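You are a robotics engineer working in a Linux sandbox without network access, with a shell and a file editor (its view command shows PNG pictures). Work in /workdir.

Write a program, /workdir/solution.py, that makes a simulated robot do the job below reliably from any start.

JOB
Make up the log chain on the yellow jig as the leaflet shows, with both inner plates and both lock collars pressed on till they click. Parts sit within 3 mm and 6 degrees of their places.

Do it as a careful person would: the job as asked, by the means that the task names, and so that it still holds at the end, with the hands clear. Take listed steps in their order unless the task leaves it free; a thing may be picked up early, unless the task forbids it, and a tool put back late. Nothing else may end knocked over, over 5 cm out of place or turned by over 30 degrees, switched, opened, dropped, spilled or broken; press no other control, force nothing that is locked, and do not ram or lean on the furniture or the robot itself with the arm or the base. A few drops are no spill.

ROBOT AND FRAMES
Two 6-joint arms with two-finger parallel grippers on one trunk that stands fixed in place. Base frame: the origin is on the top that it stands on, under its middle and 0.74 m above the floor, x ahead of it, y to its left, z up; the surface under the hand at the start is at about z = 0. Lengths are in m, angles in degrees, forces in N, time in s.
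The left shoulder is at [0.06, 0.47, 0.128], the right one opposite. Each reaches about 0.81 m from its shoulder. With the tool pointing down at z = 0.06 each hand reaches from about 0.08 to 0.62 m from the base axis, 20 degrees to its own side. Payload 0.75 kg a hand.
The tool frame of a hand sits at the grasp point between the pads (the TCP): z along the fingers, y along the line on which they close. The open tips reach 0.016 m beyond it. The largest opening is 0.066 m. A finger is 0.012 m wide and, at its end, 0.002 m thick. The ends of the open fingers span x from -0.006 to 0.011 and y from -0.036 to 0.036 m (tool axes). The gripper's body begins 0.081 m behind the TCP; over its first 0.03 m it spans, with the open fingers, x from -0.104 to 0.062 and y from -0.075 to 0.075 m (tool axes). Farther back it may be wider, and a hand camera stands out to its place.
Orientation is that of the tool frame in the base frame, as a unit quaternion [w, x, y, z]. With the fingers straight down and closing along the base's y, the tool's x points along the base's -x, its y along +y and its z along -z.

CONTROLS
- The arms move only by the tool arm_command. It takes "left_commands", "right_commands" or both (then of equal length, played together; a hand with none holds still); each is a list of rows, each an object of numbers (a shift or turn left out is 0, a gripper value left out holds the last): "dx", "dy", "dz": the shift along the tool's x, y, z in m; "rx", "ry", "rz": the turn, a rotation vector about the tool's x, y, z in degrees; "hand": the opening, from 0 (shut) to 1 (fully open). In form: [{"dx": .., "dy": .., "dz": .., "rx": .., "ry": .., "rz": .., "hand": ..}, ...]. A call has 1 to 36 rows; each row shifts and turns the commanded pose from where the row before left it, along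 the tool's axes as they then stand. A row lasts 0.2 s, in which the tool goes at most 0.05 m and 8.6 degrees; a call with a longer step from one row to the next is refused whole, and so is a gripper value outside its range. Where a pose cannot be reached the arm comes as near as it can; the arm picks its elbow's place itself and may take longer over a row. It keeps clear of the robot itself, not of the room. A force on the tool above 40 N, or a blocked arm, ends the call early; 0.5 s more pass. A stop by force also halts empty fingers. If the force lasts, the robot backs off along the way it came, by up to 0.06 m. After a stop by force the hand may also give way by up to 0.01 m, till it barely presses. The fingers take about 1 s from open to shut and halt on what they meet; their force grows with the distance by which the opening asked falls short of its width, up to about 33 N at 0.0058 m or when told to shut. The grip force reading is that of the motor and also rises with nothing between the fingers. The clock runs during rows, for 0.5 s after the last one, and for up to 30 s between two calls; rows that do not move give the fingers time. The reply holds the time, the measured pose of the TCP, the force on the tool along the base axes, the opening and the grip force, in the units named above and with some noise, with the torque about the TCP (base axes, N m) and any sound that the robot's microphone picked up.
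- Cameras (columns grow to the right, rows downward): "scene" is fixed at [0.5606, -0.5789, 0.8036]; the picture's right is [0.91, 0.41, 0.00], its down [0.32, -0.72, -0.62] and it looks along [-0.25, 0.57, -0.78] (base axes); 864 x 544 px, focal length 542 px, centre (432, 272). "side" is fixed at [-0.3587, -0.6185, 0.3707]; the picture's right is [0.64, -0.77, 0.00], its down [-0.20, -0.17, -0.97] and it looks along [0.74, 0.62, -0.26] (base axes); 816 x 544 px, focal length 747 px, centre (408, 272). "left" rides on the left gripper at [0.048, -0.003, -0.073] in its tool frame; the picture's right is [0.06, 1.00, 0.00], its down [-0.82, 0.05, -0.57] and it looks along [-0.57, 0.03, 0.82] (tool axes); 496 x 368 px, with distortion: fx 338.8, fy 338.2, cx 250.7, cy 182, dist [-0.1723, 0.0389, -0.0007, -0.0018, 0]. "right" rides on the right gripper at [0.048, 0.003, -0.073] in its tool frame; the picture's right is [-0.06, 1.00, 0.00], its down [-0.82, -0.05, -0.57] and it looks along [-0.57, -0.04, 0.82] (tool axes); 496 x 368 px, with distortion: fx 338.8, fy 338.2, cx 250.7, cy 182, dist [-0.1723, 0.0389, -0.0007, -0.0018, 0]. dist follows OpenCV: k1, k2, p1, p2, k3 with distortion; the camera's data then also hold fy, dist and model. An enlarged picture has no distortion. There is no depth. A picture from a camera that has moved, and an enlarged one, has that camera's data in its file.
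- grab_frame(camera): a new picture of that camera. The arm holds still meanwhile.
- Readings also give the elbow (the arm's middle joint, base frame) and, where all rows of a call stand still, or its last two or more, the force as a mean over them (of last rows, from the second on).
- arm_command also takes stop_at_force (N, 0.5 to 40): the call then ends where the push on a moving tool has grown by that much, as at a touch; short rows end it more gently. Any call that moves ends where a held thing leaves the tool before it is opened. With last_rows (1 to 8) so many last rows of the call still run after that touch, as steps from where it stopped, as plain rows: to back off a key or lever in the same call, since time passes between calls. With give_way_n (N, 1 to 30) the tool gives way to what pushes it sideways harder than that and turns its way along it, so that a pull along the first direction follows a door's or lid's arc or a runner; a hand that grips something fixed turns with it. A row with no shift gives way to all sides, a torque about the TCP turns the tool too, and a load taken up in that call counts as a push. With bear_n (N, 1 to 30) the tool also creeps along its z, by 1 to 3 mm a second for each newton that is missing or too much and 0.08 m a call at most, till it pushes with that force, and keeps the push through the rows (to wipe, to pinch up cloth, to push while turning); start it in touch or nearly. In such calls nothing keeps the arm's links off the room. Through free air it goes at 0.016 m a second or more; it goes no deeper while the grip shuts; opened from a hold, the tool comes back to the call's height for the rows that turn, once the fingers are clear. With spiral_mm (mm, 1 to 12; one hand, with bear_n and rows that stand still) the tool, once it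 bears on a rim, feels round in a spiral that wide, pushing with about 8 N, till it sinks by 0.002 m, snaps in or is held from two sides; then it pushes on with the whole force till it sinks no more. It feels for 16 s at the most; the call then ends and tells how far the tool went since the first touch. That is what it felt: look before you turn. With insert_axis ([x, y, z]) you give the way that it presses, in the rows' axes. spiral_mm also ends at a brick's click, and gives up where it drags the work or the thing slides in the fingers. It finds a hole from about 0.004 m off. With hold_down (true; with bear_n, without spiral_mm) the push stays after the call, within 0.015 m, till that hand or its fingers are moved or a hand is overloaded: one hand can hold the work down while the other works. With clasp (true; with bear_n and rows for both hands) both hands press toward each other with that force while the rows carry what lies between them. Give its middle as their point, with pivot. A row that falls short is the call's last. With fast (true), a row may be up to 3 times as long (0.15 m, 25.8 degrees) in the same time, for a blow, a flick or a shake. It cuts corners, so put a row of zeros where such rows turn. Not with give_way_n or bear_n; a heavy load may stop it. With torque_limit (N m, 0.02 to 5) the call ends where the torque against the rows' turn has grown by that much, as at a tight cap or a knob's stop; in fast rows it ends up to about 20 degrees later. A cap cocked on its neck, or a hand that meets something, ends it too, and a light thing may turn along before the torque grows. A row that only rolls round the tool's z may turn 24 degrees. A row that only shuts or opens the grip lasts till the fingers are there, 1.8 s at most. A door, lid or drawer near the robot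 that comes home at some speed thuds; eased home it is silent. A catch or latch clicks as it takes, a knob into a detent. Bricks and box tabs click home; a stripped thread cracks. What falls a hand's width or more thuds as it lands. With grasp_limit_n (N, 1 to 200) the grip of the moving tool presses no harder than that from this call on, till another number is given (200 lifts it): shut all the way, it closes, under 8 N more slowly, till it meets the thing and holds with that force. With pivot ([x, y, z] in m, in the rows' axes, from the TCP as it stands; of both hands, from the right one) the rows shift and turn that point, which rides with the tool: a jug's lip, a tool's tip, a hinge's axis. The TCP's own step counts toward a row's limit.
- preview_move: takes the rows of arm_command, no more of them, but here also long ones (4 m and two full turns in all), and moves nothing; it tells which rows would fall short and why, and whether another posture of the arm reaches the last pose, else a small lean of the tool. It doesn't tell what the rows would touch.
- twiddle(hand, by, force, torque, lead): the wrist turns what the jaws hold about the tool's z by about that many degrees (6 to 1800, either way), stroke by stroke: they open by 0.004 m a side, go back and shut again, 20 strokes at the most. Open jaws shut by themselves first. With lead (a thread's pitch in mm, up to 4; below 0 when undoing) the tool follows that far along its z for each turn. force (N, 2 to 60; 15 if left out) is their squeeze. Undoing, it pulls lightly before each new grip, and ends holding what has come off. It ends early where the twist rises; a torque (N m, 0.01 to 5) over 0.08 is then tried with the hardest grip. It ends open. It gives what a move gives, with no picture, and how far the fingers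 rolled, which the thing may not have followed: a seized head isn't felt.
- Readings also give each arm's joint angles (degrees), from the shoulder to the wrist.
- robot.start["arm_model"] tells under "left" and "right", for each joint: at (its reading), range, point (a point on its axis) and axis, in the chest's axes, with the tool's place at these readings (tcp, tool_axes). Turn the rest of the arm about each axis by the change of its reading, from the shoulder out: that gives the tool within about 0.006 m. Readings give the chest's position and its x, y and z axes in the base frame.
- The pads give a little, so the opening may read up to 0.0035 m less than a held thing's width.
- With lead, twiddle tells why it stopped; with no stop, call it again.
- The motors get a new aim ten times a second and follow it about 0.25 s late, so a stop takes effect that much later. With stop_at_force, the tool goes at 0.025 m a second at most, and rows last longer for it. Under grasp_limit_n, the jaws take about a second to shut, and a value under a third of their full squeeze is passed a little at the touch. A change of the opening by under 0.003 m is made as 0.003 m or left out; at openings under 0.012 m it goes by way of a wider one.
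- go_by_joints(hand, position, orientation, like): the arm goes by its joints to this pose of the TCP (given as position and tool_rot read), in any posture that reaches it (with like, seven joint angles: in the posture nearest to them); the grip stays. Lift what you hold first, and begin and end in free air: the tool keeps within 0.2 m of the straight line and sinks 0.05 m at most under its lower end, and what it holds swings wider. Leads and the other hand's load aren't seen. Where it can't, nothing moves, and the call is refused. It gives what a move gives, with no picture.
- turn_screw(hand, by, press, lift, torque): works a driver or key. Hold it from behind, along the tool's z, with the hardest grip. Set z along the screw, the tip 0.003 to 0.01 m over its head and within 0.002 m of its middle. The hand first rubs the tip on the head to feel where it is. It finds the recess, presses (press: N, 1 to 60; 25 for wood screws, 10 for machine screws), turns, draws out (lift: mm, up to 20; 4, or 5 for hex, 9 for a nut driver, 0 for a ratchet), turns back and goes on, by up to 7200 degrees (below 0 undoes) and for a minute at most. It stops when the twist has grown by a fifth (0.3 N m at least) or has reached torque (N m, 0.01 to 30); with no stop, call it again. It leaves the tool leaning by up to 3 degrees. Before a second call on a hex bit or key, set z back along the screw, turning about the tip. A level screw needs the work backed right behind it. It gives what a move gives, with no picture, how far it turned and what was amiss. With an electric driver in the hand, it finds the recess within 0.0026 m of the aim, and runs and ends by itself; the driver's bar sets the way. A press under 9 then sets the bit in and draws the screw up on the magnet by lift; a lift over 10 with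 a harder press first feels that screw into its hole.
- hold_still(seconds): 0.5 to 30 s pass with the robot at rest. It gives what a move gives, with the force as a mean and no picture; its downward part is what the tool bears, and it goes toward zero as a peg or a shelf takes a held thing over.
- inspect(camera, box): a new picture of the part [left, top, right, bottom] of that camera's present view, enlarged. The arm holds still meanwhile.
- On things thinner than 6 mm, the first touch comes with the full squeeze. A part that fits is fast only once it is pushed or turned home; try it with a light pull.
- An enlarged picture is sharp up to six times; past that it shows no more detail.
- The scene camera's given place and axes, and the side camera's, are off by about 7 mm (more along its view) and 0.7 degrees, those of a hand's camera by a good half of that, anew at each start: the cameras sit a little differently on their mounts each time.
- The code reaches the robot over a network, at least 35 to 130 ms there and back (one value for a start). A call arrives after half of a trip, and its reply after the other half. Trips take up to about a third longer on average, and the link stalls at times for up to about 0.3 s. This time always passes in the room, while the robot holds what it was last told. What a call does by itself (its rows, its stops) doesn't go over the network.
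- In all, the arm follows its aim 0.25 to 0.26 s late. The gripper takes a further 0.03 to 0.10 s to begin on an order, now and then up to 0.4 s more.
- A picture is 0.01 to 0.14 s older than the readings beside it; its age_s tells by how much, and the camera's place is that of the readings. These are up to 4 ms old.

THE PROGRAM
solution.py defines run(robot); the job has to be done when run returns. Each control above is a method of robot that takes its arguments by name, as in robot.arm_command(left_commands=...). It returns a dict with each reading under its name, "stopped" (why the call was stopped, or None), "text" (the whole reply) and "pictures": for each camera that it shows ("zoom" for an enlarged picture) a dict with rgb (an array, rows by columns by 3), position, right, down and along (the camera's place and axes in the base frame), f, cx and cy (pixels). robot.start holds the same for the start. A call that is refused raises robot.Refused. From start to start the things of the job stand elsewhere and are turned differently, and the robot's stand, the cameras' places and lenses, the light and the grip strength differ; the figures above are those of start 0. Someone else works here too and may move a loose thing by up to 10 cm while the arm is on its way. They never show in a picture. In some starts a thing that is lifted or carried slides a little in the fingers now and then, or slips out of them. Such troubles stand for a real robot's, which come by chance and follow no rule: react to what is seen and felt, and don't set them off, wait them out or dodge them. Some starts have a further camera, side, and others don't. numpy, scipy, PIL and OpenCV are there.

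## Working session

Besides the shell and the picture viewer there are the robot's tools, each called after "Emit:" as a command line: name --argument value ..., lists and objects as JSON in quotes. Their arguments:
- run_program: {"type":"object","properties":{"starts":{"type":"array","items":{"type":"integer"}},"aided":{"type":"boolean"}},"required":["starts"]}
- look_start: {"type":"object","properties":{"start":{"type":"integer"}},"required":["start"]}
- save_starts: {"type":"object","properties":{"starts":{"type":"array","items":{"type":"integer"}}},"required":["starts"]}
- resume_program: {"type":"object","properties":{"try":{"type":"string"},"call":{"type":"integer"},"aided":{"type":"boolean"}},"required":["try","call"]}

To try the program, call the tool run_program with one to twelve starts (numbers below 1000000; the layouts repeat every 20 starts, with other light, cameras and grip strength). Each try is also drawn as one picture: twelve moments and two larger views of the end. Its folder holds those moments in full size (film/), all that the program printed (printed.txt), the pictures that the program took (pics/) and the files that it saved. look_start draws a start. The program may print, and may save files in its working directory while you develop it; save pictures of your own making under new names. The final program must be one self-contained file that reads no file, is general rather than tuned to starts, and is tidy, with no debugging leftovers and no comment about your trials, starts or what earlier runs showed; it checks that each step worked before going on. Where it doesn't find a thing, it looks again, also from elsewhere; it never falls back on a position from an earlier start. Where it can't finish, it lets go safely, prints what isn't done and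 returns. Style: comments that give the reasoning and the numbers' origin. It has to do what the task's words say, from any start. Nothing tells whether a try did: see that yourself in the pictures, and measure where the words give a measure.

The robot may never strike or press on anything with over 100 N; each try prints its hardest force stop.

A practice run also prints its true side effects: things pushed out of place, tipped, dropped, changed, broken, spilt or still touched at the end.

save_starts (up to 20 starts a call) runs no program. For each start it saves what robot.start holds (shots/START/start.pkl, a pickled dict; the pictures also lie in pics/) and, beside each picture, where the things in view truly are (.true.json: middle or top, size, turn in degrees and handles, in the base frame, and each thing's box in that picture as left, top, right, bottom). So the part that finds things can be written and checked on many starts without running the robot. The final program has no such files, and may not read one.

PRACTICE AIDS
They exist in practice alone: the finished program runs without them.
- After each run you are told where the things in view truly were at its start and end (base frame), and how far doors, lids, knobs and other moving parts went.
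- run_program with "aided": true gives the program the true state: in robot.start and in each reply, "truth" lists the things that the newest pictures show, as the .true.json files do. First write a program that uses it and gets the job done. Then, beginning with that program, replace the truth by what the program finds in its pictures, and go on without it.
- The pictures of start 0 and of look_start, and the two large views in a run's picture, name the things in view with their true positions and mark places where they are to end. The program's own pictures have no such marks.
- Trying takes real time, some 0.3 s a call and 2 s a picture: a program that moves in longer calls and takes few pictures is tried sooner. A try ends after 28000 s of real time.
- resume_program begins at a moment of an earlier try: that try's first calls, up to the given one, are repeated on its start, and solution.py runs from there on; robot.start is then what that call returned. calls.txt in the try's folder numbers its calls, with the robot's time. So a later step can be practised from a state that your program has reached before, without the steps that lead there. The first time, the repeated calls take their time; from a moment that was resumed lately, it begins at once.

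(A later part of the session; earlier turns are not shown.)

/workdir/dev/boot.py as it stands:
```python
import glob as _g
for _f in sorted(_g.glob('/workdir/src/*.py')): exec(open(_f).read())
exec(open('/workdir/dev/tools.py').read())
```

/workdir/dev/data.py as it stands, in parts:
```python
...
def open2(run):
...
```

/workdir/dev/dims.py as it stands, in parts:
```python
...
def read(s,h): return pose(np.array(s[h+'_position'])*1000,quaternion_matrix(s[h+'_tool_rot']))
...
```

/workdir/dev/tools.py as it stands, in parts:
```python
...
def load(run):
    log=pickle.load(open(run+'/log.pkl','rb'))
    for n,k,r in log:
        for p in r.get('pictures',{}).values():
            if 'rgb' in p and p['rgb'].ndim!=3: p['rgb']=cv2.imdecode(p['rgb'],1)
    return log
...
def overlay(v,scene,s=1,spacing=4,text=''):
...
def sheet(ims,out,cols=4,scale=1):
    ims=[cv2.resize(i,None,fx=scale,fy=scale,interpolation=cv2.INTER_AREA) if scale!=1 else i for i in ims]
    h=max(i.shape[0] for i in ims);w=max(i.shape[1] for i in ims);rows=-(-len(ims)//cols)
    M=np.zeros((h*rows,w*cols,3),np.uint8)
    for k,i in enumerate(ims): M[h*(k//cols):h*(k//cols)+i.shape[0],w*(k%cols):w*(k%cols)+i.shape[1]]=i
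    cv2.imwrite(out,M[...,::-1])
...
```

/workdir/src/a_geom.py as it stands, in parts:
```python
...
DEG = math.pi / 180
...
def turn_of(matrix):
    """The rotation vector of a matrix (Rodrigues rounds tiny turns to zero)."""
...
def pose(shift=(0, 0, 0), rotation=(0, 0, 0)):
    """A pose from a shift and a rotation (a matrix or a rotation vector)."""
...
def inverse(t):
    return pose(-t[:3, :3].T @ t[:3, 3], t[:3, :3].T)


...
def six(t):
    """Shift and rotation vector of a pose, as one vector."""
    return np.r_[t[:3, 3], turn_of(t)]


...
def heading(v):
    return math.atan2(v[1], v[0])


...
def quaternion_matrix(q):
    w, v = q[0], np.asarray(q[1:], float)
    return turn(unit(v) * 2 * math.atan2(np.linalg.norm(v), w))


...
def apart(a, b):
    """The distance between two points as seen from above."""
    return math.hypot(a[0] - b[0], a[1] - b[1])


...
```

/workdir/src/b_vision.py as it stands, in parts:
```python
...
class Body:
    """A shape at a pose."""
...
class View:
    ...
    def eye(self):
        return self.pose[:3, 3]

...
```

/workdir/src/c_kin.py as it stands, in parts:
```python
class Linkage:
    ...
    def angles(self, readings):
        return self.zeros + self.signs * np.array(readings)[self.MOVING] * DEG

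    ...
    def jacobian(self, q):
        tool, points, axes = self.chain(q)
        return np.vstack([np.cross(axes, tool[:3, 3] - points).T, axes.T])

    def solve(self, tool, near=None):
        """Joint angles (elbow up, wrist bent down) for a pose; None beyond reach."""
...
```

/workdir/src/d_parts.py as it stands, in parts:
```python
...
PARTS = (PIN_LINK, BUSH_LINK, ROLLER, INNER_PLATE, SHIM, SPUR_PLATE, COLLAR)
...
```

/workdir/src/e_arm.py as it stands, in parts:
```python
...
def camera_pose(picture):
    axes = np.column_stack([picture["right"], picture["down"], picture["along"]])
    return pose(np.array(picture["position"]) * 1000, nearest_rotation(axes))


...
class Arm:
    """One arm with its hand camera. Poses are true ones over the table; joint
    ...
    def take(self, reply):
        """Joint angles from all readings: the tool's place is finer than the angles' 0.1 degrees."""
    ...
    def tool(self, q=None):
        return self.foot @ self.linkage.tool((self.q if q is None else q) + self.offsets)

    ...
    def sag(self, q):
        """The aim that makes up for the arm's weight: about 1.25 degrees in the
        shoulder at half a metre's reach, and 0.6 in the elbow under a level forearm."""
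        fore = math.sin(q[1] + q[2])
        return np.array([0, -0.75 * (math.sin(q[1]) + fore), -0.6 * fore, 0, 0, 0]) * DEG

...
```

```bash
cd /workdir && cut -c1-190 runs/016_start1/trace.txt | grep -v "=== adv" | awk '$1>=303' | head -60; echo; cut -c1-190 runs/016_start0/trace.txt | grep -v "=== adv\|chain" | head -110
```

```text
303 516s  in hand 0.87 [ 6.04  0.02 16.93] [ -9.83  -0.05 -56.45] gap 31.20
303 516s placing (np.float64(0.3), array([354.,   4.,  47.]))
305 521s  settle 4.86
306 521s  in hand 0.84 [ 6.17 -0.02 16.76] [-10.05  -0.21 -56.41] gap 31.20
306 521s  chain 0.78 [0.43 0.   0.77] drift [ 0.11 -1.11  0.59] [0.01 0.08 0.  ]
306 521s  sight off [-3.17  2.64 26.95 -3.6   2.63 26.93]
309 532s  settle 0.56
310 532s  in hand 0.58 [ 7.34 -0.01 16.36] [ -9.16  -0.94 -56.55] gap 31.20
310 532s  chain 0.76 [0.64 0.   0.  ] drift [ 0.11 -1.15  0.18] [0.1  0.02 0.03]
310 532s  sight off [ 1.45 -0.82  7.03  1.31 -0.84  8.24]
312 540s  settle 0.09
313 540s  in hand 0.63 [ 6.14 -0.01 16.79] [ -9.94  -0.61 -56.42] gap 31.20
313 540s  chain 0.74 [0.67 0.   0.76] drift [ 0.1  -1.25  0.19] [0.06 0.04 0.01]
313 540s  sight off [1.06 0.75 6.13 1.15 0.75 5.51]
316 550s  settle 0.27
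317 550s  in hand 0.58 [ 7.42 -0.02 16.37] [ -9.12  -1.16 -56.55] gap 31.20
317 550s  chain 0.76 [0.62 0.   0.  ] drift [ 0.11 -1.08  0.09] [0.1  0.06 0.02]
317 550s  sight off [ 0.83 -1.29  6.46  0.94 -1.3   7.66]
321 565s  settle 0.32
322 565s  in hand 0.60 [ 7.22 -0.01 16.42] [ -9.18  -0.93 -56.55] gap 31.20
322 565s  chain 0.75 [0.64 0.   0.  ] drift [ 0.11 -0.95  0.38] [0.12 0.07 0.03]
322 565s  sight off [ 1.5  -0.13  7.97  1.62 -0.13  7.83]
326 579s  settle 0.37
327 579s  in hand 0.61 [ 7.28 -0.02 16.47] [ -9.14  -0.51 -56.56] gap 31.20
327 579s  chain 0.74 [0.62 0.   0.7 ] drift [ 0.04 -1.04  0.21] [0.11 0.04 0.01]
327 579s  sight off [ 1.19 -0.02  8.22  1.13 -0.03  8.51]
330 590s  settle 0.23
331 590s  in hand 0.59 [ 6.09  0.   16.93] [ -9.91  -0.4  -56.43] gap 31.20
331 590s  chain 0.74 [0.63 0.   0.65] drift [-0.03 -1.08 -0.15] [0.07 0.03 0.02]
331 590s  sight off [0.84 1.09 6.43 0.63 1.09 5.55]

24 37s calibrated left 17 1.55
57 83s calibrated right 18 2.00
80 101s grip 1.14 left [293. 241.  27.] lean 10 partlean 0 gap 41.60 tips 0.00 q [-43.  15. 119.  -7.  36.  31.] cpu 0.04
82 154s  close [('pin li', 0.8, 291.7, 242.9, 28.5, 0), ('roller', 0.73, 254.8, 154.3, 13.5, 0)]
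82 154s grip 1.42 left [292. 243.  29.] lean 10 partlean 0 gap 41.60 tips -0.00 q [-43.  15. 119.  -7.  36.  31.] cpu 0.02
85 160s  settle 0.73
89 164s  lower short 0.89 miss 0.56 F [-4.8  5.3 20.3]
90 165s  gap 0 -> 31.50 33.0
92 167s  in hand 0.72 [ 5.13  0.07 16.58] [-10.25  -0.14 -56.37] gap 31.50
92 167s placing (np.float64(0.89), array([353., -21.,  12.]))
94 173s  settle 3.48
95 173s  in hand 0.75 [ 5.15  0.02 16.56] [-10.24  -0.07 -56.37] gap 31.50
95 173s  sight off [2.65 2.62 8.51 2.43 2.62 8.75]
98 182s  settle 0.15
99 182s  in hand 0.75 [ 5.19  0.04 16.54] [-10.24  -0.09 -56.37] gap 31.50
99 182s  sight off [0.14 1.31 8.33 0.33 1.31 8.25]
103 194s  settle 0.68
104 194s  in hand 0.75 [ 5.18  0.03 16.56] [-10.25  -0.08 -56.37] gap 31.50
104 194s  sight off [0.48 1.43 8.14 0.62 1.43 8.2 ]
109 209s  settle 0.45
110 209s  in hand 0.75 [ 5.2   0.03 16.54] [-10.26  -0.09 -56.37] gap 31.50
110 209s  sight off [0.48 0.34 7.69 0.54 0.34 7.92]
114 213s  lower short 0.62 miss 1.03 F [ 1.9 -0.7  7.9]
115 215s  gap 38.60 -> 38.40 0.1
118 218s  verify 0.76 [ 0.02 -0.29  0.28] [ 0.05 -0.14 -0.58]
118 218s grip 0.04 left [219.  23.  17.] lean 0 partlean 0 gap 41.60 tips -0.00 q [-71.  44.  72.   0.  63. -53.] cpu 0.01
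120 221s  close [('bush l', 0.68, 219.5, 21.8, 17.5, 0)]
120 221s grip 0.04 left [220.  22.  18.] lean 0 partlean 0 gap 41.60 tips -0.00 q [-71.  44.  73.   0.  62. -53.] cpu 0.01
123 228s  settle 0.50
128 232s  lower short 0.48 miss 0.43 F [0.3 1.5 9.6]
129 233s  gap 0 -> 31.30 32.8
131 235s  in hand 0.62 [ 3.17 -0.07 15.49] [ -0.13   0.03 -57.3 ] gap 31.30
131 235s placing (np.float64(0.02), array([353.,  45.,  16.]))
133 241s  settle 4.74
134 241s  in hand 0.62 [ 3.1   0.03 15.74] [ -0.09  -0.1  -57.3 ] gap 31.30
134 241s  sight off [ 4.34  2.56 59.95  4.16  2.56 59.75]
135 244s  settle 0.32
136 244s  in hand 0.62 [ 3.11  0.03 15.7 ] [ -0.11  -0.09 -57.3 ] gap 31.30
136 244s  sight off [ 0.2   1.77 55.84  0.12  1.77 55.86]
137 247s  settle 0.65
138 247s  in hand 0.62 [ 3.1   0.05 15.68] [ -0.13  -0.09 -57.3 ] gap 31.30
138 247s  sight off [ 0.05  1.27 55.26  0.14  1.27 55.06]
143 262s  settle 0.65
144 262s  in hand 0.61 [ 3.09  0.05 15.74] [ -0.08  -0.1  -57.3 ] gap 31.30
144 262s  sight off [ 0.78  0.89 55.46  0.61  0.89 55.53]
148 268s  lower short 0.70 miss 0.33 F [0.6 0.4 8.7]
149 270s  gap 38.60 -> 38.20 0.1
152 274s  verify 0.66 [-0.05  0.1   0.27] [-0.03 -0.37  0.31]
152 274s grip 3.57 left [457. 323.  19.] lean 0 partlean 0 gap 41.60 tips 0.00 q [-22.  34.  90.   1.  55.  87.] cpu 0.20
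154 277s  close [('bush l', 0.65, 456.7, 322.9, 17.5, 0)]
154 277s grip 3.57 left [457. 323.  18.] lean 0 partlean 0 gap 41.60 tips -0.00 q [-22.  34.  90.   0.  55.  87.] cpu 0.17
157 283s  settle 0.69
161 287s  lower short 0.99 miss 1.04 F [-1.7  0.9 10.7]
162 288s  gap 0 -> 31.30 33.1
164 290s  in hand 0.58 [ 4.67  0.03 15.46] [ -0.47  -0.03 -57.29] gap 31.30
164 290s placing None
164 290s spot [277.  16.  16.] 0 cpu 0.19
167 299s  settle 0.66
171 303s  lower short 0.55 miss 0.93 F [0.8 2.3 9.6]
172 305s  gap 38.60 -> 38.20 0.1
173 306s grip 0.03 right [277.  20.  17.] lean 0 partlean 0 gap 41.60 tips 0.00 q [ 66.  54.  53.   1.  71. -34.] cpu 0.01
176 315s  close [('bush l', 0.59, 277.7, 20.8, 17.5, 0)]
176 315s grip 0.03 right [278.  21.  18.] lean 0 partlean 0 gap 41.60 tips 0.00 q [ 66.  54.  53.   1.  72. -34.] cpu 0.01
180 324s  settle 0.57
184 327s  lower short 0.91 miss 0.81 F [-0.8 -1.3  8.8]
185 328s  gap 0 -> 31.30 32.8
187 330s  in hand 0.53 [ 5.38  0.01 15.91] [ -0.63  -0.11 -57.29] gap 31.30
187 330s placing (np.float64(0.02), array([353., -88.,  16.]))
189 335s  settle 1.88
190 335s  in hand 0.57 [ 5.64  0.02 15.7 ] [ -0.92  -0.13 -57.29] gap 31.30
190 335s  sight off [ 2.4   1.53 58.94  2.32  1.53 59.01]
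192 341s  settle 0.67
193 341s  in hand 0.56 [ 5.62 -0.01 15.74] [ -0.88  -0.06 -57.29] gap 31.30
193 341s  sight off [ 0.68  1.6  55.29  0.84  1.61 55.48]
196 350s  settle 0.42
197 350s  in hand 0.58 [ 5.63  0.   15.74] [ -0.89  -0.1  -57.29] gap 31.30
197 350s  sight off [ 1.13  1.67 55.68  1.18  1.67 55.89]
200 359s  settle 0.49
201 359s  in hand 0.57 [ 5.61 -0.01 15.72] [ -0.85  -0.08 -57.29] gap 31.30
201 359s  sight off [ 0.89  2.05 55.35  0.91  2.05 55.7 ]
202 362s  settle 0.57
203 362s  in hand 0.56 [ 5.61 -0.   15.73] [ -0.86  -0.09 -57.29] gap 31.30
203 362s  sight off [ 1.42  0.79 55.05  1.55  0.79 55.5 ]
204 365s  settle 0.22
205 365s  in hand 0.57 [ 5.66  0.   15.71] [ -0.92  -0.11 -57.29] gap 31.30
205 365s  sight off [ 0.9   1.09 55.18  1.08  1.09 55.61]
207 369s  lower short 25.65 miss 4.58 F [-7.2 -8.7 29.4]
207 369s !!! setback it stops 25 mm over its seat
208 372s placing (np.float64(0.02), array([353., -88.,  16.]))
210 375s  settle 2.49
211 375s  in hand 0.23 [ 5.37  0.52 15.82] [  5.68  -2.16 -56.97] gap 29.40
211 375s  sight off [ 1.89  4.77 51.69 -2.27  4.09 59.98]
212 378s  settle 0.58
213 378s  in hand 0.25 [ 4.9   0.06 17.46] [  6.71  -2.69 -56.84] gap 29.40
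213 378s  sight off [ 1.85  1.67 54.26  2.65  1.66 55.68]
214 381s  settle 0.59
215 381s  in hand 0.24 [ 4.94 -0.09 17.5 ] [  6.67  -2.39 -56.86] gap 29.40
215 381s  sight off [ 1.7   1.16 55.66  1.94  1.17 55.74]
216 385s  settle 0.45
217 385s  in hand 0.25 [ 4.95  0.04 17.36] [  6.65  -2.47 -56.85] gap 29.40
217 385s  sight off [ 1.53  1.42 56.39  1.45  1.42 56.62]
220 394s  settle 0.32
221 394s  in hand 0.25 [ 4.91  0.61 17.38] [  6.82  -3.   -56.81] gap 29.40
221 394s  sight off [ 1.34  1.3  56.53  0.69  1.29 56.95]
222 397s  settle 0.37
223 397s  in hand 0.22 [ 5.44  1.72 16.78] [  5.56  -4.62 -56.84] gap 29.40
223 397s  sight off [-1.09  0.8  56.39  1.43  0.78 54.97]
225 403s  settle 0.34
226 403s  in hand 0.23 [ 4.74  1.62 17.33] [  6.17  -4.35 -56.8 ] gap 29.40
226 403s  sight off [ 1.83  1.87 56.47  1.49  1.86 57.61]
```

View /workdir/runs/016_start1/film.png

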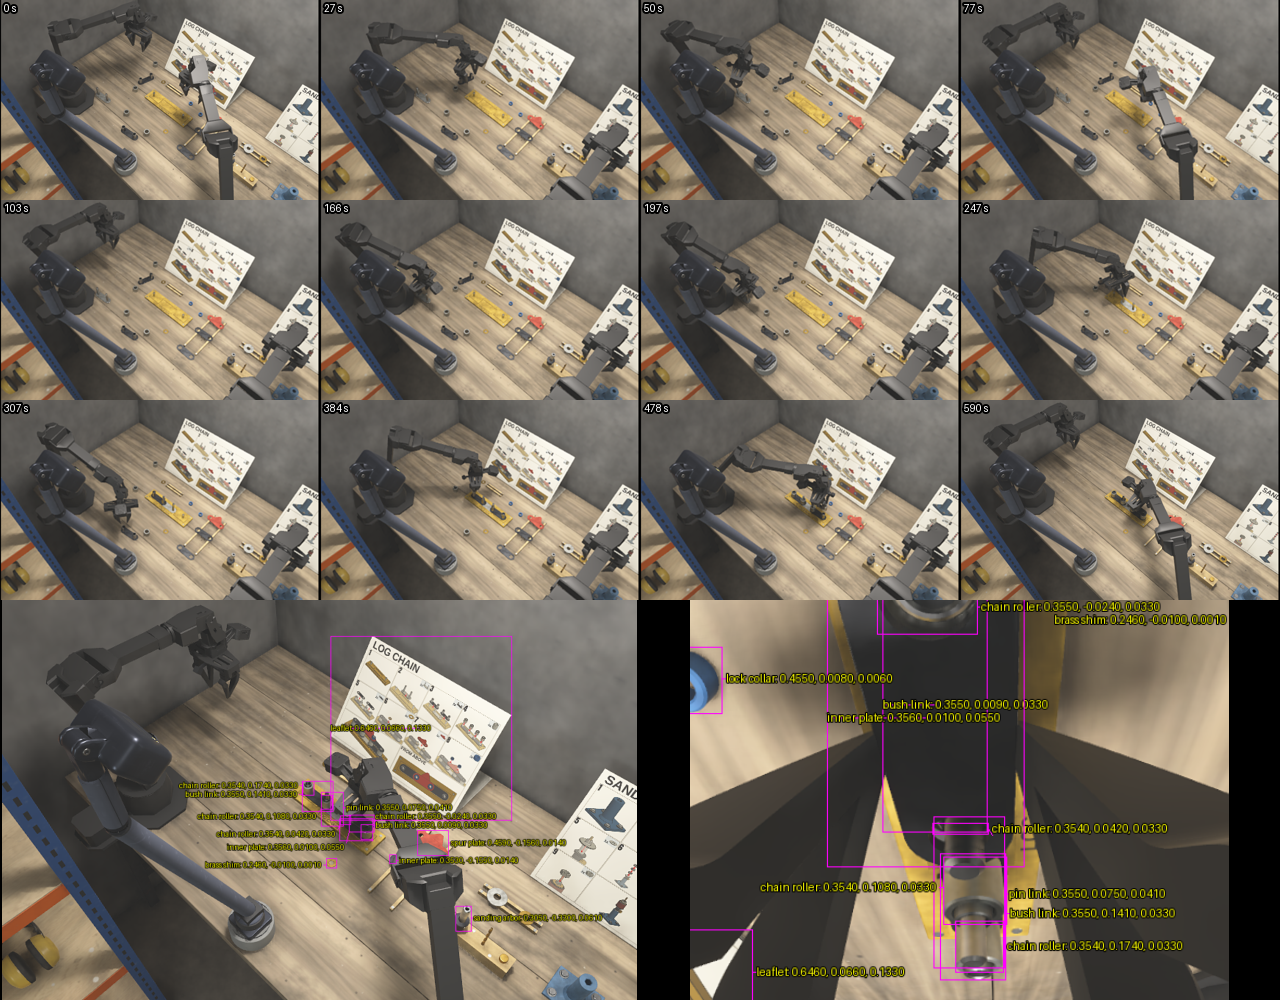

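```bash
cd /workdir && cut -c1-190 runs/016_start0/trace.txt | grep "chain\|sight\|settle" | awk '$1>=94 && $1<207' ; cat > tmp/v1.py <<'EOF'
exec(open('/workdir/dev/boot.py').read());exec(open('dev/data.py').read())
run=sys.argv[1];log,notes,V,jig=open2(run);K={k.name:k for k in PARTS};ims=[]
for i in map(int,sys.argv[2:]):
    v=V[i];sc=[jig];held=None
    for n in notes:
        if n[0]==i and n[1]=='held': held=Body(K[n[2]].shape,v.blinds[0].pose@n[3])
    im=overlay(v,[held],1,5,str(i)) if held else v.rgb
    v.rgb=im
    if held: v.blinds.append(held)
    for n in notes:
        if n[0]==i and n[1]=='chain':
            for b in v.blinds: b.pose=n[2]@inverse(v.pose)@b.pose
            v.pose=n[2];sc+=[Body(K[k].shape,p) for k,p in n[3]]
    ims.append(overlay(v,sc,1,5,str(i)))
sheet(ims,'tmp/a.png',3,0.62 if max(i.shape[1] for i in ims)>700 else 1)
EOF
OPENBLAS_NUM_THREADS=1 python3 tmp/v1.py runs/016_start0 99 110 136 193 205 211
```

```text
94 173s  settle 3.48
95 173s  chain 0.74 [] drift [ 0.68  0.51 -0.07] [-0.09  0.11 -0.13]
95 173s  sight off [2.65 2.62 8.51 2.43 2.62 8.75]
98 182s  settle 0.15
99 182s  chain 0.72 [] drift [ 0.54  0.24 -0.13] [-0.09  0.01 -0.11]
99 182s  sight off [0.14 1.31 8.33 0.33 1.31 8.25]
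103 194s  settle 0.68
104 194s  chain 0.71 [] drift [ 0.88 -0.37 -0.31] [-0.02  0.06 -0.12]
104 194s  sight off [0.48 1.43 8.14 0.62 1.43 8.2 ]
109 209s  settle 0.45
110 209s  chain 0.71 [] drift [ 0.85 -0.18 -0.13] [-0.05  0.09 -0.13]
110 209s  sight off [0.48 0.34 7.69 0.54 0.34 7.92]
118 218s  chain 0.73 [0.75] drift [-0.04  0.15  0.86] [ 0.03 -0.05 -0.  ]
123 228s  settle 0.50
133 241s  settle 4.74
134 241s  chain 0.76 [0.63] drift [ 0.62 -0.2   0.11] [ 0.06 -0.06  0.  ]
134 241s  sight off [ 4.34  2.56 59.95  4.16  2.56 59.75]
135 244s  settle 0.32
136 244s  chain 0.75 [0.73] drift [ 0.23 -0.97 -0.05] [ 0.03 -0.05 -0.01]
136 244s  sight off [ 0.2   1.77 55.84  0.12  1.77 55.86]
137 247s  settle 0.65
138 247s  chain 0.75 [0.69] drift [ 0.58 -0.55 -0.1 ] [ 0.04 -0.06 -0.01]
138 247s  sight off [ 0.05  1.27 55.26  0.14  1.27 55.06]
143 262s  settle 0.65
144 262s  chain 0.76 [0.73] drift [ 0.34 -0.92 -0.05] [ 0.01 -0.06 -0.01]
144 262s  sight off [ 0.78  0.89 55.46  0.61  0.89 55.53]
152 274s  chain 0.71 [0.79 0.62] drift [0.61 0.43 0.54] [-0.05  0.12  0.02]
157 283s  settle 0.69
167 299s  settle 0.66
180 324s  settle 0.57
189 335s  settle 1.88
190 335s  chain 0.75 [0.   0.64] drift [ 0.12  0.54 -0.07] [0.1  0.01 0.1 ]
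190 335s  sight off [ 2.4   1.53 58.94  2.32  1.53 59.01]
192 341s  settle 0.67
193 341s  chain 0.75 [0.   0.68] drift [0.09 0.29 0.23] [0.1  0.01 0.1 ]
193 341s  sight off [ 0.68  1.6  55.29  0.84  1.61 55.48]
196 350s  settle 0.42
197 350s  chain 0.74 [0.   0.67] drift [0.13 0.35 0.14] [ 0.09 -0.01  0.11]
197 350s  sight off [ 1.13  1.67 55.68  1.18  1.67 55.89]
200 359s  settle 0.49
201 359s  chain 0.75 [0.   0.66] drift [-0.01  0.34  0.01] [ 0.11 -0.03  0.12]
201 359s  sight off [ 0.89  2.05 55.35  0.91  2.05 55.7 ]
202 362s  settle 0.57
203 362s  chain 0.74 [0.   0.68] drift [-0.02  0.3   0.1 ] [ 0.1  -0.02  0.12]
203 362s  sight off [ 1.42  0.79 55.05  1.55  0.79 55.5 ]
204 365s  settle 0.22
205 365s  chain 0.74 [0.   0.67] drift [0.02 0.24 0.08] [0.12 0.01 0.11]
205 365s  sight off [ 0.9   1.09 55.18  1.08  1.09 55.61]
```

View /workdir/tmp/a.png

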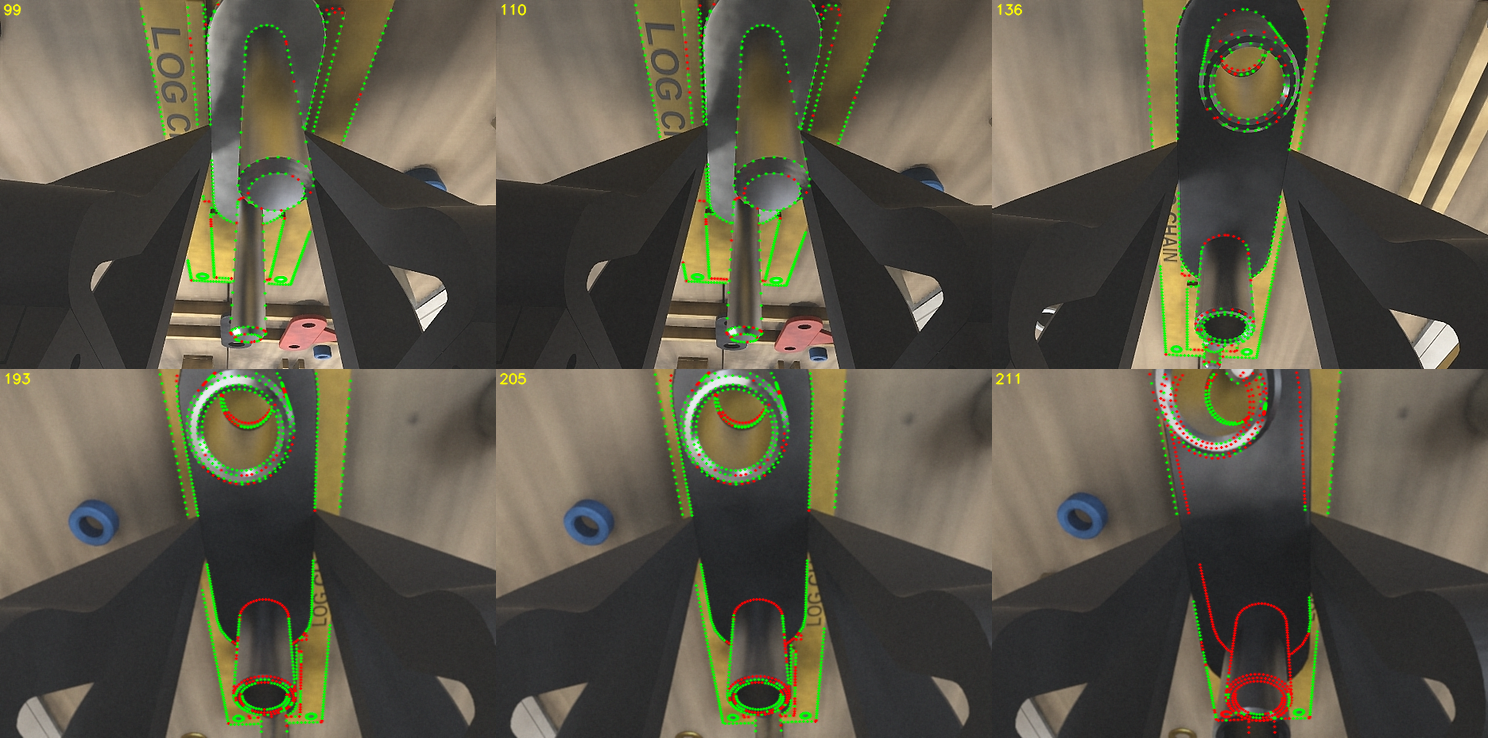

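```bash
cd /workdir && cat > tmp/t6.py <<'EOF'
exec(open('/workdir/dev/boot.py').read());exec(open('dev/data.py').read());import time
run=sys.argv[1]
log=pickle.load(open(run+'/log.pkl','rb'))
class R: start=log[0][2]
A={s:Arm(R,s) for s in('left','right')};cmd={}
for i,(n,k,r) in enumerate(log[:int(sys.argv[3])]):
    if n=='go_by_joints':
        cmd[k['hand']]=pose(np.array(k['position'])*1000,quaternion_matrix(k['orientation']))
    if n=='arm_command':
        s='left' if 'left_commands' in k else 'right';a=A[s]
        for row in k[s+'_commands']: cmd[s]=cmd[s]@pose([row.get(x,0)*1000 for x in('dx','dy','dz')],[row.get(x,0)*DEG for x in('rx','ry','rz')])
        a.take(r);aim=a.linkage.solve(cmd[s],a.q)
        if i>=int(sys.argv[2]): print(i,len(k[s+'_commands']),'pos',a.linkage.tool(a.q)[:3,3].round(1),'q',(a.q/DEG).round(2),'lag-sag',((aim-a.q-a.sag(a.q))/DEG).round(2),a.force)
    if n=='inspect' and k['camera']!='scene' and i>=int(sys.argv[2]):
        a=A[k['camera']];q=a.linkage.solve(camera_pose(r['pictures']['zoom'])@inverse(a.given_mount),near=a.q)
        print(i,'   look',a.linkage.tool(q)[:3,3]-a.linkage.tool(a.q)[:3,3],(q-a.q)/DEG)
EOF
OPENBLAS_NUM_THREADS=1 python3 tmp/t6.py runs/016_start0 188 208; OPENBLAS_NUM_THREADS=1 python3 tmp/t6.py runs/016_start0 132 146
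cat > tmp/t7.py <<'EOF'
exec(open('/workdir/dev/boot.py').read());exec(open('dev/data.py').read());import time
D=[]
for run in sys.argv[1:]:
  log=pickle.load(open(run+'/log.pkl','rb'))
  class R: start=log[0][2]
  A={s:Arm(R,s) for s in('left','right')};cmd={};prev=None
  for i,(n,k,r) in enumerate(log):
    if n=='go_by_joints':
        cmd[k['hand']]=pose(np.array(k['position'])*1000,quaternion_matrix(k['orientation']))
    if n=='arm_command':
        if r['stopped'] or 'out of reach' in r['text']: continue
        s='left' if 'left_commands' in k else 'right';a=A[s]
        for row in k[s+'_commands']: cmd[s]=cmd[s]@pose([row.get(x,0)*1000 for x in('dx','dy','dz')],[row.get(x,0)*DEG for x in('rx','ry','rz')])
        a.take(r);aim=a.linkage.solve(cmd[s],a.q)
        J=a.linkage.jacobian(a.q);J[:3]/=1000
        tau=J.T@np.r_[r[s+'_force'],r[s+'_wrist_torque']]
        if r[s+'_force'][2]>12: D.append(np.r_[(aim-a.q-a.sag(a.q))/DEG,tau]);print(i,'r',round(apart(a.linkage.tool(a.q)[:3,3],a.linkage.shoulder)),r[s+'_force'],r[s+'_wrist_torque'],D[-1][:6],tau)
EOF
OPENBLAS_NUM_THREADS=1 python3 tmp/t7.py runs/016_start0 runs/016_start1 runs/016_start6
```

```text
188 10 pos [354.1 -80.5  96.2] q [ 52.58  39.33  63.93   1.    76.2  -38.71] lag-sag [-0.1  -1.21  0.69 -0.03 -0.44  0.13] [ 5.2  7.4 -0.5]
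189 8 pos [355.4 -80.8  91.9] q [ 52.44  38.84  65.6    1.    73.86 -38.95] lag-sag [-0.13  0.56  0.56 -0.02 -0.17 -0.05] [0.  0.3 0.9]
190    look [1.24 1.21 0.06] [-0.09  0.17 -0.28  0.15 -0.14 -0.07]
191 12 pos [353.7 -81.2  88.7] q [ 52.49  38.68  66.52   1.22  73.   -39.1 ] lag-sag [-0.19  0.64  0.42 -0.   -0.12  0.14] [-0.5  0.6 -0.1]
192 12 pos [353.9 -81.2  88.3] q [ 52.45  38.82  66.35   1.26  73.19 -38.74] lag-sag [-0.2   0.56  0.48 -0.04 -0.27 -0.09] [-0.8  0.4  0.2]
193    look [1.21 1.43 0.4 ] [-0.05  0.19 -0.39  0.11 -0.03 -0.07]
194 12 pos [353.2 -81.3  88.2] q [ 52.51  38.85  66.31   1.26  73.36 -38.84] lag-sag [-0.29  0.51  0.49 -0.01 -0.33  0.  ] [0.2 1.6 0.8]
195 12 pos [353.8 -81.9  88. ] q [ 52.37  38.88  66.32   1.39  73.39 -38.73] lag-sag [-0.22  0.41  0.51 -0.14 -0.49 -0.17] [-0.6 -0.5  0.3]
196 12 pos [354.2 -81.   88.9] q [ 52.44  38.89  66.11   1.26  73.37 -38.93] lag-sag [-0.27  0.3   0.73 -0.1  -0.63 -0.1 ] [0.4 0.2 0. ]
197    look [1.29 1.26 0.13] [-0.08  0.17 -0.31  0.13 -0.12 -0.07]
198 12 pos [354.7 -80.5  90.2] q [ 52.53  38.62  66.31   1.    72.96 -38.81] lag-sag [-0.34  0.56  0.56  0.11 -0.27 -0.23] [-0.3  1.1  0.6]
199 12 pos [354.9 -80.4  89. ] q [ 52.39  38.96  65.97   1.32  73.33 -39.02] lag-sag [-0.28  0.3   0.94 -0.06 -0.54 -0.11] [ 0.3 -0.5  0.8]
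200 12 pos [354.1 -81.   88.7] q [ 52.48  38.78  66.34   1.21  73.11 -38.92] lag-sag [-0.35  0.33  0.85 -0.02 -0.46 -0.16] [0.7 0.6 0.8]
201    look [ 1.01  1.58 -0.07] [-0.03  0.19 -0.3   0.14 -0.16 -0.01]
202 12 pos [354.6 -81.8  88.6] q [ 52.35  38.63  66.61   1.25  72.86 -38.96] lag-sag [-0.2   0.47  0.61 -0.08 -0.23 -0.09] [-0.3  1.5  1.6]
203    look [ 1.08  1.12 -0.11] [-0.07  0.16 -0.23  0.13 -0.15 -0.07]
204 12 pos [354.2 -81.6  88.7] q [ 52.39  38.57  66.7    1.29  72.77 -38.85] lag-sag [-0.25  0.53  0.51 -0.11 -0.13 -0.21] [-0.4  0.2  0.7]
205    look [ 1.07  1.19 -0.13] [-0.07  0.17 -0.25  0.14 -0.14 -0.1 ]
206 13 pos [356.8 -78.6  61.1] q [ 52.42  39.78  70.27   1.19  66.12 -39.23] lag-sag [-0.25  3.07  1.88  0.03 -2.17  0.06] [-5.5 -5.4 31. ]
207 1 pos [356.5 -78.   58.8] q [ 52.48  39.88  70.58   1.22  65.54 -39.21] lag-sag [-0.31  3.21  1.78  0.01 -2.03  0.04] [-7.2 -8.7 29.4]
132 17 pos [352.3  36.5 106.9] q [-56.21  45.85  50.77   0.54  81.85  33.87] lag-sag [ 0.09  0.73 -0.21 -0.2  -0.28  0.22] [-5.5  6.3 -3.1]
133 8 pos [357.7  36.4  91.7] q [-55.69  47.07  51.56   0.44  79.82  34.38] lag-sag [-0.62  0.61  0.77 -0.1  -0.38 -0.68] [ 1.  -1.1  0.5]
134    look [0.29 1.3  0.11] [ 0.14 -0.1   0.15 -0.08  0.09  0.18]
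135 12 pos [353.4  35.2  87.8] q [-56.11  47.12  52.22   0.34  79.39  34.05] lag-sag [-0.6   0.74  0.55 -0.1  -0.2  -0.55] [ 1.1 -1.   0.7]
136    look [ 0.05  0.83 -0.21] [ 0.09 -0.05  0.13 -0.09  0.04  0.15]
137 12 pos [353.7  34.9  87.2] q [-56.03  47.13  52.34   0.1   79.13  34.27] lag-sag [-0.76  0.83  0.32  0.09  0.04 -0.84] [0.6 0.1 0.9]
138    look [ 0.14  1.1  -0.34] [ 0.11 -0.05  0.15 -0.08  0.06  0.2 ]
139 12 pos [353.1  34.1  86.5] q [-56.24  47.29  52.19   0.41  79.19  33.67] lag-sag [-0.5   0.63  0.54 -0.21 -0.07 -0.21] [0.7 0.1 0.1]
140 12 pos [353.6  35.5  86.8] q [-56.06  47.15  52.38   0.29  79.25  33.95] lag-sag [-0.59  0.79  0.2  -0.15  0.08 -0.15] [ 0.5 -2.1  0.5]
141 12 pos [354.7  35.6  87.4] q [-55.89  47.35  51.89   0.12  79.65  34.76] lag-sag [-0.8   0.7   0.4   0.03 -0.14 -0.82] [-0.3  1.2  0.7]
142 12 pos [352.6  33.7  88.3] q [-56.28  47.24  51.93   0.33  79.5   33.97] lag-sag [-0.64  0.78  0.43  0.01 -0.15 -0.65] [ 0.   0.7 -0.2]
143 12 pos [354.1  34.3  87.4] q [-56.15  47.36  51.88   0.45  79.45  33.89] lag-sag [-0.66  0.71  0.5  -0.13 -0.1  -0.45] [ 0.4 -0.5  1.3]
144    look [ 0.03  0.75 -0.15] [ 0.07 -0.03  0.08 -0.07  0.09  0.13]
145 13 pos [353.6  34.4  32.4] q [-56.18  50.22  57.58   0.44  70.87  33.67] lag-sag [-0.65  0.82  0.47 -0.13 -0.15 -0.21] [ 1.3 -1.6  2.5]
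88 r 330 [-2.8, 5.0, 15.1] [0.38, -0.06, 0.21] [-0.4   0.95  0.59 -0.08 -0.77  0.22] [ 0.71 -4.16 -1.35  0.18  0.7  -0.17]
89 r 330 [-4.8, 5.3, 20.3] [0.51, -0.11, 0.27] [-0.41  1.14  0.69 -0.13 -1.05  0.28] [ 0.37 -5.64 -1.92  0.06  0.92 -0.21]
90 r 332 [-0.6, 5.7, 13.3] [0.01, 0.24, -0.12] [-1.    1.07  0.7  -0.34 -0.35 -0.02] [ 1.08 -3.76 -1.43  0.32  0.5   0.08]
206 r 491 [-5.5, -5.4, 31.0] [-0.48, 0.2, 0.09] [-0.25  3.07  1.88  0.03 -2.17  0.06] [  0.64 -14.2   -6.34   0.14   1.61  -0.09]
207 r 491 [-7.2, -8.7, 29.4] [-0.48, 0.21, 0.1] [-0.31  3.21  1.78  0.01 -2.03  0.04] [  0.35 -13.15  -4.73   0.01   2.35  -0.1 ]
267 r 489 [-3.8, -2.8, 20.1] [-0.2, 0.13, 0.22] [-0.22  1.97  1.11  0.06 -0.94  1.01] [ 0.88 -9.24 -4.11 -0.21  1.05 -0.25]
268 r 489 [-5.1, -5.2, 21.4] [-0.26, 0.17, 0.23] [-0.2   2.19  1.24  0.04 -1.23  1.  ] [ 0.69 -9.6  -3.58 -0.27  1.66 -0.27]
88 r 165 [0.2, 1.7, 14.1] [0.13, 0.03, 0.25] [-0.03  0.58  0.84 -0.21 -0.79  0.39] [ 0.47 -2.04 -1.79  0.25  0.89 -0.24]
89 r 165 [-4.3, 4.5, 25.6] [0.21, -0.02, 0.22] [-0.14  0.99  1.   -0.06 -1.34  0.11] [ 0.24 -3.34 -1.71  0.12  2.22 -0.22]
90 r 165 [-5.2, 4.1, 32.5] [0.24, 0.04, 0.19] [-0.13  1.22  1.08 -0.01 -1.66  0.07] [ 0.05 -4.38 -2.76  0.08  2.52 -0.18]
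100 r 158 [-0.5, 1.9, 16.9] [0.03, 0.43, 0.01] [-0.04  0.69  0.61 -0.09 -0.46  0.08] [ 0.18 -2.15 -1.91  0.16  1.16  0.08]
101 r 158 [-1.6, 4.0, 28.0] [0.05, 0.75, 0.0] [ 0.07  1.18  0.75 -0.16 -1.05  0.06] [ 0.29 -3.41 -2.66  0.22  2.16  0.15]
102 r 158 [-3.2, 4.7, 33.2] [0.08, 0.93, 0.0] [ 0.06  1.36  0.83 -0.13 -1.29  0.02] [ 0.2  -3.92 -2.8   0.07  2.72  0.18]
112 r 173 [0.2, 0.6, 12.5] [0.03, 0.23, -0.03] [-0.28  0.66  0.73  0.14 -0.57 -0.29] [ 0.07 -1.95 -1.85  0.18  0.62  0.07]
113 r 173 [-0.3, 1.2, 21.0] [0.11, 0.33, 0.1] [-0.24  1.02  0.87  0.17 -1.07 -0.35] [ 0.2  -3.2  -2.87  0.17  1.18 -0.03]
114 r 173 [-0.7, 2.3, 28.1] [0.09, 0.44, 0.14] [-0.24  1.31  0.91  0.19 -1.34 -0.4 ] [ 0.32 -4.25 -3.59  0.21  1.67 -0.05]
157 r 400 [-0.8, 0.9, 13.2] [-0.19, 0.35, -0.12] [-0.16  1.19  0.78 -0.24 -0.78  0.26] [ 0.06 -4.93 -2.56 -0.05  0.44  0.13]
158 r 400 [-0.5, 1.1, 14.0] [-0.19, 0.29, -0.1] [-0.15  1.26  0.81 -0.25 -0.86  0.26] [ 0.2  -5.32 -2.88  0.02  0.36  0.11]
159 r 400 [-1.6, 2.8, 12.5] [-0.06, 0.23, -0.06] [-0.07  1.27  0.82 -0.21 -0.79  0.31] [ 0.65 -4.52 -1.84  0.25  0.73  0.07]
191 r 521 [-2.6, 8.7, 18.4] [0.26, 0.21, 0.02] [-0.72  2.1   1.14 -0.28 -1.52  0.61] [ 1.48 -8.74 -2.91 -0.22  1.92 -0.12]
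192 r 521 [-1.4, 5.7, 19.1] [0.34, 0.22, 0.06] [-0.77  2.28  1.13 -0.21 -1.5   0.65] [ 1.15 -9.2  -3.85 -0.47  1.36 -0.17]
299 r 369 [-2.1, -2.9, 14.3] [-0.32, -0.19, -0.17] [-0.66  1.18  0.3   0.41 -0.96 -0.68] [ 0.05 -4.69 -2.13  0.05  0.32  0.12]
300 r 369 [-2.1, -4.7, 15.5] [-0.37, -0.18, -0.2] [-0.64  1.34  0.37  0.39 -1.19 -0.7 ] [-0.28 -4.91 -1.77 -0.05  0.61  0.15]
301 r 370 [-1.1, -2.9, 13.6] [-0.32, 0.12, 0.03] [-0.46  1.35  0.3   0.36 -0.67 -0.61] [-0.09 -4.35 -2.01  0.01  0.4  -0.02]
```

```bash
cd /workdir && cat > tmp/t8.py <<'EOF'
exec(open('/workdir/dev/boot.py').read());exec(open('dev/data.py').read());import time
for run in sys.argv[1:]:
  log=pickle.load(open(run+'/log.pkl','rb'))
  class R: start=log[0][2]
  A={s:Arm(R,s) for s in('left','right')};D={s:[] for s in A};E={s:[] for s in A}
  for s,a in A.items(): print(s,'mount',a.given_mount[:3,3],(turn_of(a.given_mount)/DEG).round(3),a.linkage.lengths)
  for i,(n,k,r) in enumerate(log):
    if n=='arm_command':
        s='left' if 'left_commands' in k else 'right';a=A[s];a.take(r)
        T=pose(np.array(r[s+'_position'])*1000,quaternion_matrix(r[s+'_tool_rot']));a.T=T
        M=a.linkage.tool(a.linkage.angles(r[s+'_joint angles']));F=a.linkage.tool(a.q)
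        D[s].append(np.r_[M[:3,3]-T[:3,3],F[:3,3]-T[:3,3],turn_of(F@inverse(T))/DEG])
    if n=='inspect' and k['camera']!='scene':
        a=A[k['camera']];m=inverse(a.T)@camera_pose(r['pictures']['zoom']);E[k['camera']].append(np.r_[m[:3,3],turn_of(m)/DEG,six(m@inverse(a.given_mount))[:3]])
  for s in A: print(run,s,'model',np.mean(D[s],0),np.std(D[s],0),'\n   mount',np.median(E[s],0).round(3),np.std(E[s],0))
EOF
OPENBLAS_NUM_THREADS=1 python3 tmp/t8.py runs/016_start0 runs/016_start1 runs/015_start8; python3 -c "
import pickle
log=pickle.load(open('/workdir/runs/016_start0/log.pkl','rb'))
print({k:v for k,v in log[0][2]['pictures']['right'].items() if k!='rgb'});print({k:v for k,v in log[193][2]['pictures']['zoom'].items() if k!='rgb'})"
```

```text
left mount [ 47.14  -2.84 -72.52] [-28.11 -26.38  83.61] [305.89 299.98 199.76]
right mount [ 47.94   3.74 -73.46] [-26.88 -28.38  90.26] [305.9  300.03 199.74]
runs/016_start0 left model [ 0.23  0.24  0.09  0.01  0.02  0.01  0.03 -0.01 -0.02] [0.28 0.23 0.27 0.02 0.03 0.02 0.04 0.04 0.04] 
   mount [ 47.87  -2.47 -72.57 -27.99 -26.38  83.63   0.77   0.28   0.  ] [0.37 0.27 0.18 0.09 0.08 0.06 0.38 0.29 0.17]
runs/016_start0 right model [ 0.32  0.18  0.19  0.04  0.04  0.01 -0.06  0.01  0.03] [0.26 0.26 0.3  0.02 0.03 0.02 0.04 0.05 0.04] 
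   mount [ 46.97   2.73 -73.34 -26.96 -28.54  90.23  -1.19  -1.09  -0.01] [0.47 0.43 0.21 0.08 0.08 0.04 0.53 0.46 0.2 ]
left mount [ 47.51  -3.21 -72.78] [-28.17 -26.38  83.61] [305.9  300.03 199.75]
right mount [ 47.02   2.95 -73.5 ] [-27.02 -28.4   90.2 ] [305.89 299.95 199.75]
runs/016_start1 left model [ 0.33  0.13  0.15  0.03  0.01  0.01  0.01  0.01 -0.02] [0.24 0.24 0.27 0.02 0.03 0.02 0.04 0.05 0.04] 
   mount [ 47.47  -2.64 -72.6  -28.05 -26.42  83.64   0.05   0.45   0.24] [0.33 0.37 0.17 0.08 0.08 0.05 0.3  0.32 0.16]
runs/016_start1 right model [ 0.28 -0.01  0.04  0.03  0.01  0.   -0.04  0.    0.02] [0.26 0.2  0.33 0.02 0.03 0.02 0.05 0.05 0.04] 
   mount [ 47.31   2.32 -73.14 -26.94 -28.53  90.2    0.22  -0.8    0.33] [0.49 0.54 0.25 0.09 0.07 0.05 0.51 0.53 0.26]
left mount [ 48.02  -2.96 -72.83] [-28.04 -26.46  83.63] [305.85 300.03 199.76]
right mount [ 48.01   1.98 -73.21] [-26.82 -28.48  90.25] [305.89 300.01 199.74]
runs/015_start8 left model [ 0.19  0.05 -0.04  0.02 -0.   -0.01  0.02 -0.01 -0.02] [0.24 0.24 0.3  0.02 0.03 0.02 0.04 0.04 0.04] 
   mount [ 47.81  -3.06 -72.67 -28.05 -26.47  83.64  -0.24  -0.12   0.14] [0.27 0.23 0.18 0.06 0.07 0.04 0.3  0.27 0.18]
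runs/015_start8 right model [ 0.07 -0.05  0.05  0.01 -0.    0.   -0.02  0.    0.01] [0.22 0.24 0.24 0.03 0.03 0.02 0.05 0.04 0.04] 
   mount [ 48.12   2.48 -73.22 -26.84 -28.5   90.21   0.03   0.48  -0.04] [0.38 0.42 0.17 0.07 0.06 0.05 0.4  0.45 0.17]
{'position': array([ 0.2455, -0.1944,  0.3692]), 'right': array([ 0.0548,  0.9984, -0.0138]), 'down': array([ 0.8247, -0.0374,  0.5644]), 'along': array([ 0.563 , -0.0424, -0.8254]), 'f': 338.8, 'cx': 250.7, 'cy': 182.0, 'fy': 338.2, 'dist': array([-0.1723,  0.0389, -0.0007, -0.0018,  0.    ]), 'model': 'radial', 'age_s': 0.02}
{'position': array([ 0.3519, -0.1307,  0.1602]), 'right': array([-0.999 ,  0.0454,  0.0018]), 'down': array([0.0371, 0.7947, 0.6059]), 'along': array([ 0.0261,  0.6053, -0.7956]), 'f': 350.1, 'cx': 261.9, 'cy': 212.1, 'age_s': 0.036}
```

```bash
cd /workdir && cat > tmp/t8.py <<'EOF'
exec(open('/workdir/dev/boot.py').read());exec(open('dev/data.py').read());import time
for run in sys.argv[1:]:
  log=pickle.load(open(run+'/log.pkl','rb'))
  class R: start=log[0][2]
  A={s:Arm(R,s) for s in('left','right')};E={s:[] for s in A}
  for s,a in A.items(): E[s].append((pose(np.array(R.start[s+'_position'])*1000,quaternion_matrix(R.start[s+'_tool_rot'])),camera_pose(R.start['pictures'][s]),0,0))
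  for i,(n,k,r) in enumerate(log):
    if n=='arm_command':
        s='left' if 'left_commands' in k else 'right';a=A[s];a.take(r)
        a.T=pose(np.array(r[s+'_position'])*1000,quaternion_matrix(r[s+'_tool_rot']));a.n=k[s+'_commands']
    if n=='inspect' and k['camera']!='scene':
        a=A[k['camera']];E[k['camera']].append((a.T,camera_pose(r['pictures']['zoom']),i,np.linalg.norm([a.n[-2].get(x,0) for x in('dx','dy','dz')])*1000))
  for s in A:
    slow=np.array([e[3]<3 for e in E[s]])
    M=np.vstack([np.c_[T[:3,:3],np.eye(3)[:,:2]] for T,C,*_ in E[s]]);b=np.concatenate([C[:3,3]-T[:3,3] for T,C,*_ in E[s]])
    c=np.linalg.lstsq(M,b,rcond=None)[0];res=(b-M@c).reshape(-1,3);print(run,s,c,'res',res[~slow].std(0),res[slow].std(0),'start',res[0])
    if run.endswith('t0') and s=='right':
        for e in E[s]: print(e[2],round(e[3]),(inverse(e[0])@e[1])[:3,3],e[0][:3,3].round(),round(heading(e[0][:3,0])/DEG))
EOF
OPENBLAS_NUM_THREADS=1 python3 tmp/t8.py runs/016_start0 runs/016_start1 runs/015_start8 | cut -c1-200
```

```text
runs/016_start0 left [ 47.66  -2.87 -72.58   0.43   0.32] res [0.14 0.15 0.2 ] [0.16 0.24 0.13] start [ 0.23 -0.32  0.02]
runs/016_start0 right [ 47.8    2.85 -73.32   0.14   0.89] res [0.16 0.19 0.16] [0.19 0.19 0.21] start [-0.3   0.11  0.16]
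0 0 [ 47.96   3.85 -73.49] [ 293. -199.  295.] -180
41 20 [ 47.69   4.03 -73.27] [315. -48. 189.] -180
43 5 [ 48.16   3.37 -73.4 ] [277. -19. 169.] 161
45 3 [ 48.63   2.89 -73.41] [346. -51. 184.] 81
47 1 [ 48.06   3.56 -73.41] [359. -53. 191.] 141
49 3 [ 47.34   3.46 -72.98] [338. -95. 174.] -160
51 1 [ 46.62   2.73 -73.11] [ 344. -119.  165.] -100
53 3 [ 47.53   2.15 -73.42] [342. -36. 190.] -20
55 1 [ 48.51   2.27 -73.28] [338. -40. 183.] 20
57 4 [ 47.82   2.03 -73.05] [372. -88. 177.] -19
59 5 [ 46.97   3.19 -73.01] [ 175. -164.  206.] -119
61 14 [ 47.15   3.59 -73.4 ] [ 289. -236.  205.] -139
63 15 [ 47.06   3.71 -73.24] [ 368. -350.  207.] -159
65 16 [ 47.9    3.42 -73.56] [ 396. -491.  206.] -179
67 13 [ 47.79   3.86 -73.44] [ 281. -480.  232.] -180
69 9 [ 47.05   3.48 -73.63] [ 246. -362.  232.] -140
71 15 [ 47.26   3.25 -73.54] [ 128. -276.  234.] -119
176 18 [ 46.69   2.64 -73.38] [289. -21. 116.] -80
181 2 [ 46.5    2.52 -73.14] [275.  24.  36.] -79
187 3 [ 46.94   2.78 -73.51] [275.  20.  34.] -79
190 2 [ 46.99   2.65 -73.32] [355. -81.  92.] -89
193 0 [ 46.69   2.37 -73.67] [354. -81.  88.] -89
197 0 [ 46.9    2.31 -73.38] [354. -81.  89.] -89
201 0 [ 46.6    2.61 -73.14] [354. -81.  89.] -89
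203 0 [ 47.1    2.62 -73.14] [355. -82.  89.] -89
205 0 [ 46.9    2.55 -73.17] [354. -82.  89.] -89
211 2 [ 46.8    2.85 -73.02] [354. -79.  90.] -89
213 0 [ 47.07   2.54 -73.09] [355. -80.  89.] -93
215 0 [ 46.76   2.62 -73.47] [354. -81.  90.] -92
217 0 [ 46.83   2.86 -73.62] [354. -80.  90.] -92
221 0 [ 47.1    2.79 -73.05] [354. -80.  91.] -92
223 0 [ 46.76   2.85 -73.61] [354. -80.  89.] -92
226 0 [ 46.8    2.67 -73.11] [354. -80.  91.] -90
230 2 [ 47.01   2.39 -73.48] [355. -78.  91.] -91
232 0 [ 47.17   2.59 -73.35] [354. -80.  89.] -90
234 0 [ 46.9    2.87 -73.42] [353. -81.  88.] -90
238 0 [ 47.02   2.36 -73.61] [353. -81.  90.] -89
240 0 [ 46.95   2.99 -73.44] [353. -82.  91.] -89
242 0 [ 46.62   2.83 -73.19] [353. -82.  91.] -89
244 0 [ 47.07   2.72 -72.96] [353. -82.  90.] -89
248 2 [ 46.96   2.68 -73.39] [353. -78.  92.] -88
250 0 [ 46.96   2.78 -73.32] [353. -80.  88.] -89
252 0 [ 46.66   2.69 -73.64] [353. -81.  89.] -89
256 0 [ 46.98   3.05 -73.32] [354. -81.  89.] -89
259 0 [ 47.21   2.68 -72.88] [353. -80.  91.] -89
264 0 [ 46.94   2.72 -73.48] [354. -80.  90.] -89
266 0 [ 46.76   2.94 -73.33] [353. -81.  89.] -89
272 2 [ 46.79   2.75 -73.76] [353. -79.  89.] -88
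275 0 [ 46.89   2.56 -73.27] [352. -80.  88.] -90
277 0 [ 46.98   2.69 -73.3 ] [353. -75.  83.] -89
281 0 [ 46.96   2.47 -73.38] [353. -80.  76.] -88
283 0 [ 47.36   2.99 -73.23] [352. -80.  75.] -89
287 0 [ 46.94   2.7  -73.1 ] [352. -81.  76.] -88
runs/016_start1 left [ 47.73  -2.84 -72.6    0.45  -0.21] res [0.15 0.21 0.15] [0.18 0.15 0.15] start [-0.18 -0.16  0.19]
runs/016_start1 right [ 47.77   2.83 -73.26   0.79   0.37] res [0.19 0.14 0.15] [0.23 0.18 0.24] start [ 0.13 -0.19  0.34]
runs/015_start8 left [ 47.72  -2.87 -72.71  -0.31  -0.12] res [0.17 0.17 0.18] [0.13 0.15 0.17] start [ 0.14 -0.18  0.19]
runs/015_start8 right [ 47.74   2.84 -73.27  -0.17  -0.63] res [0.19 0.15 0.16] [0.08 0.15 0.13] start [ 0.   -0.25  0.01]
```

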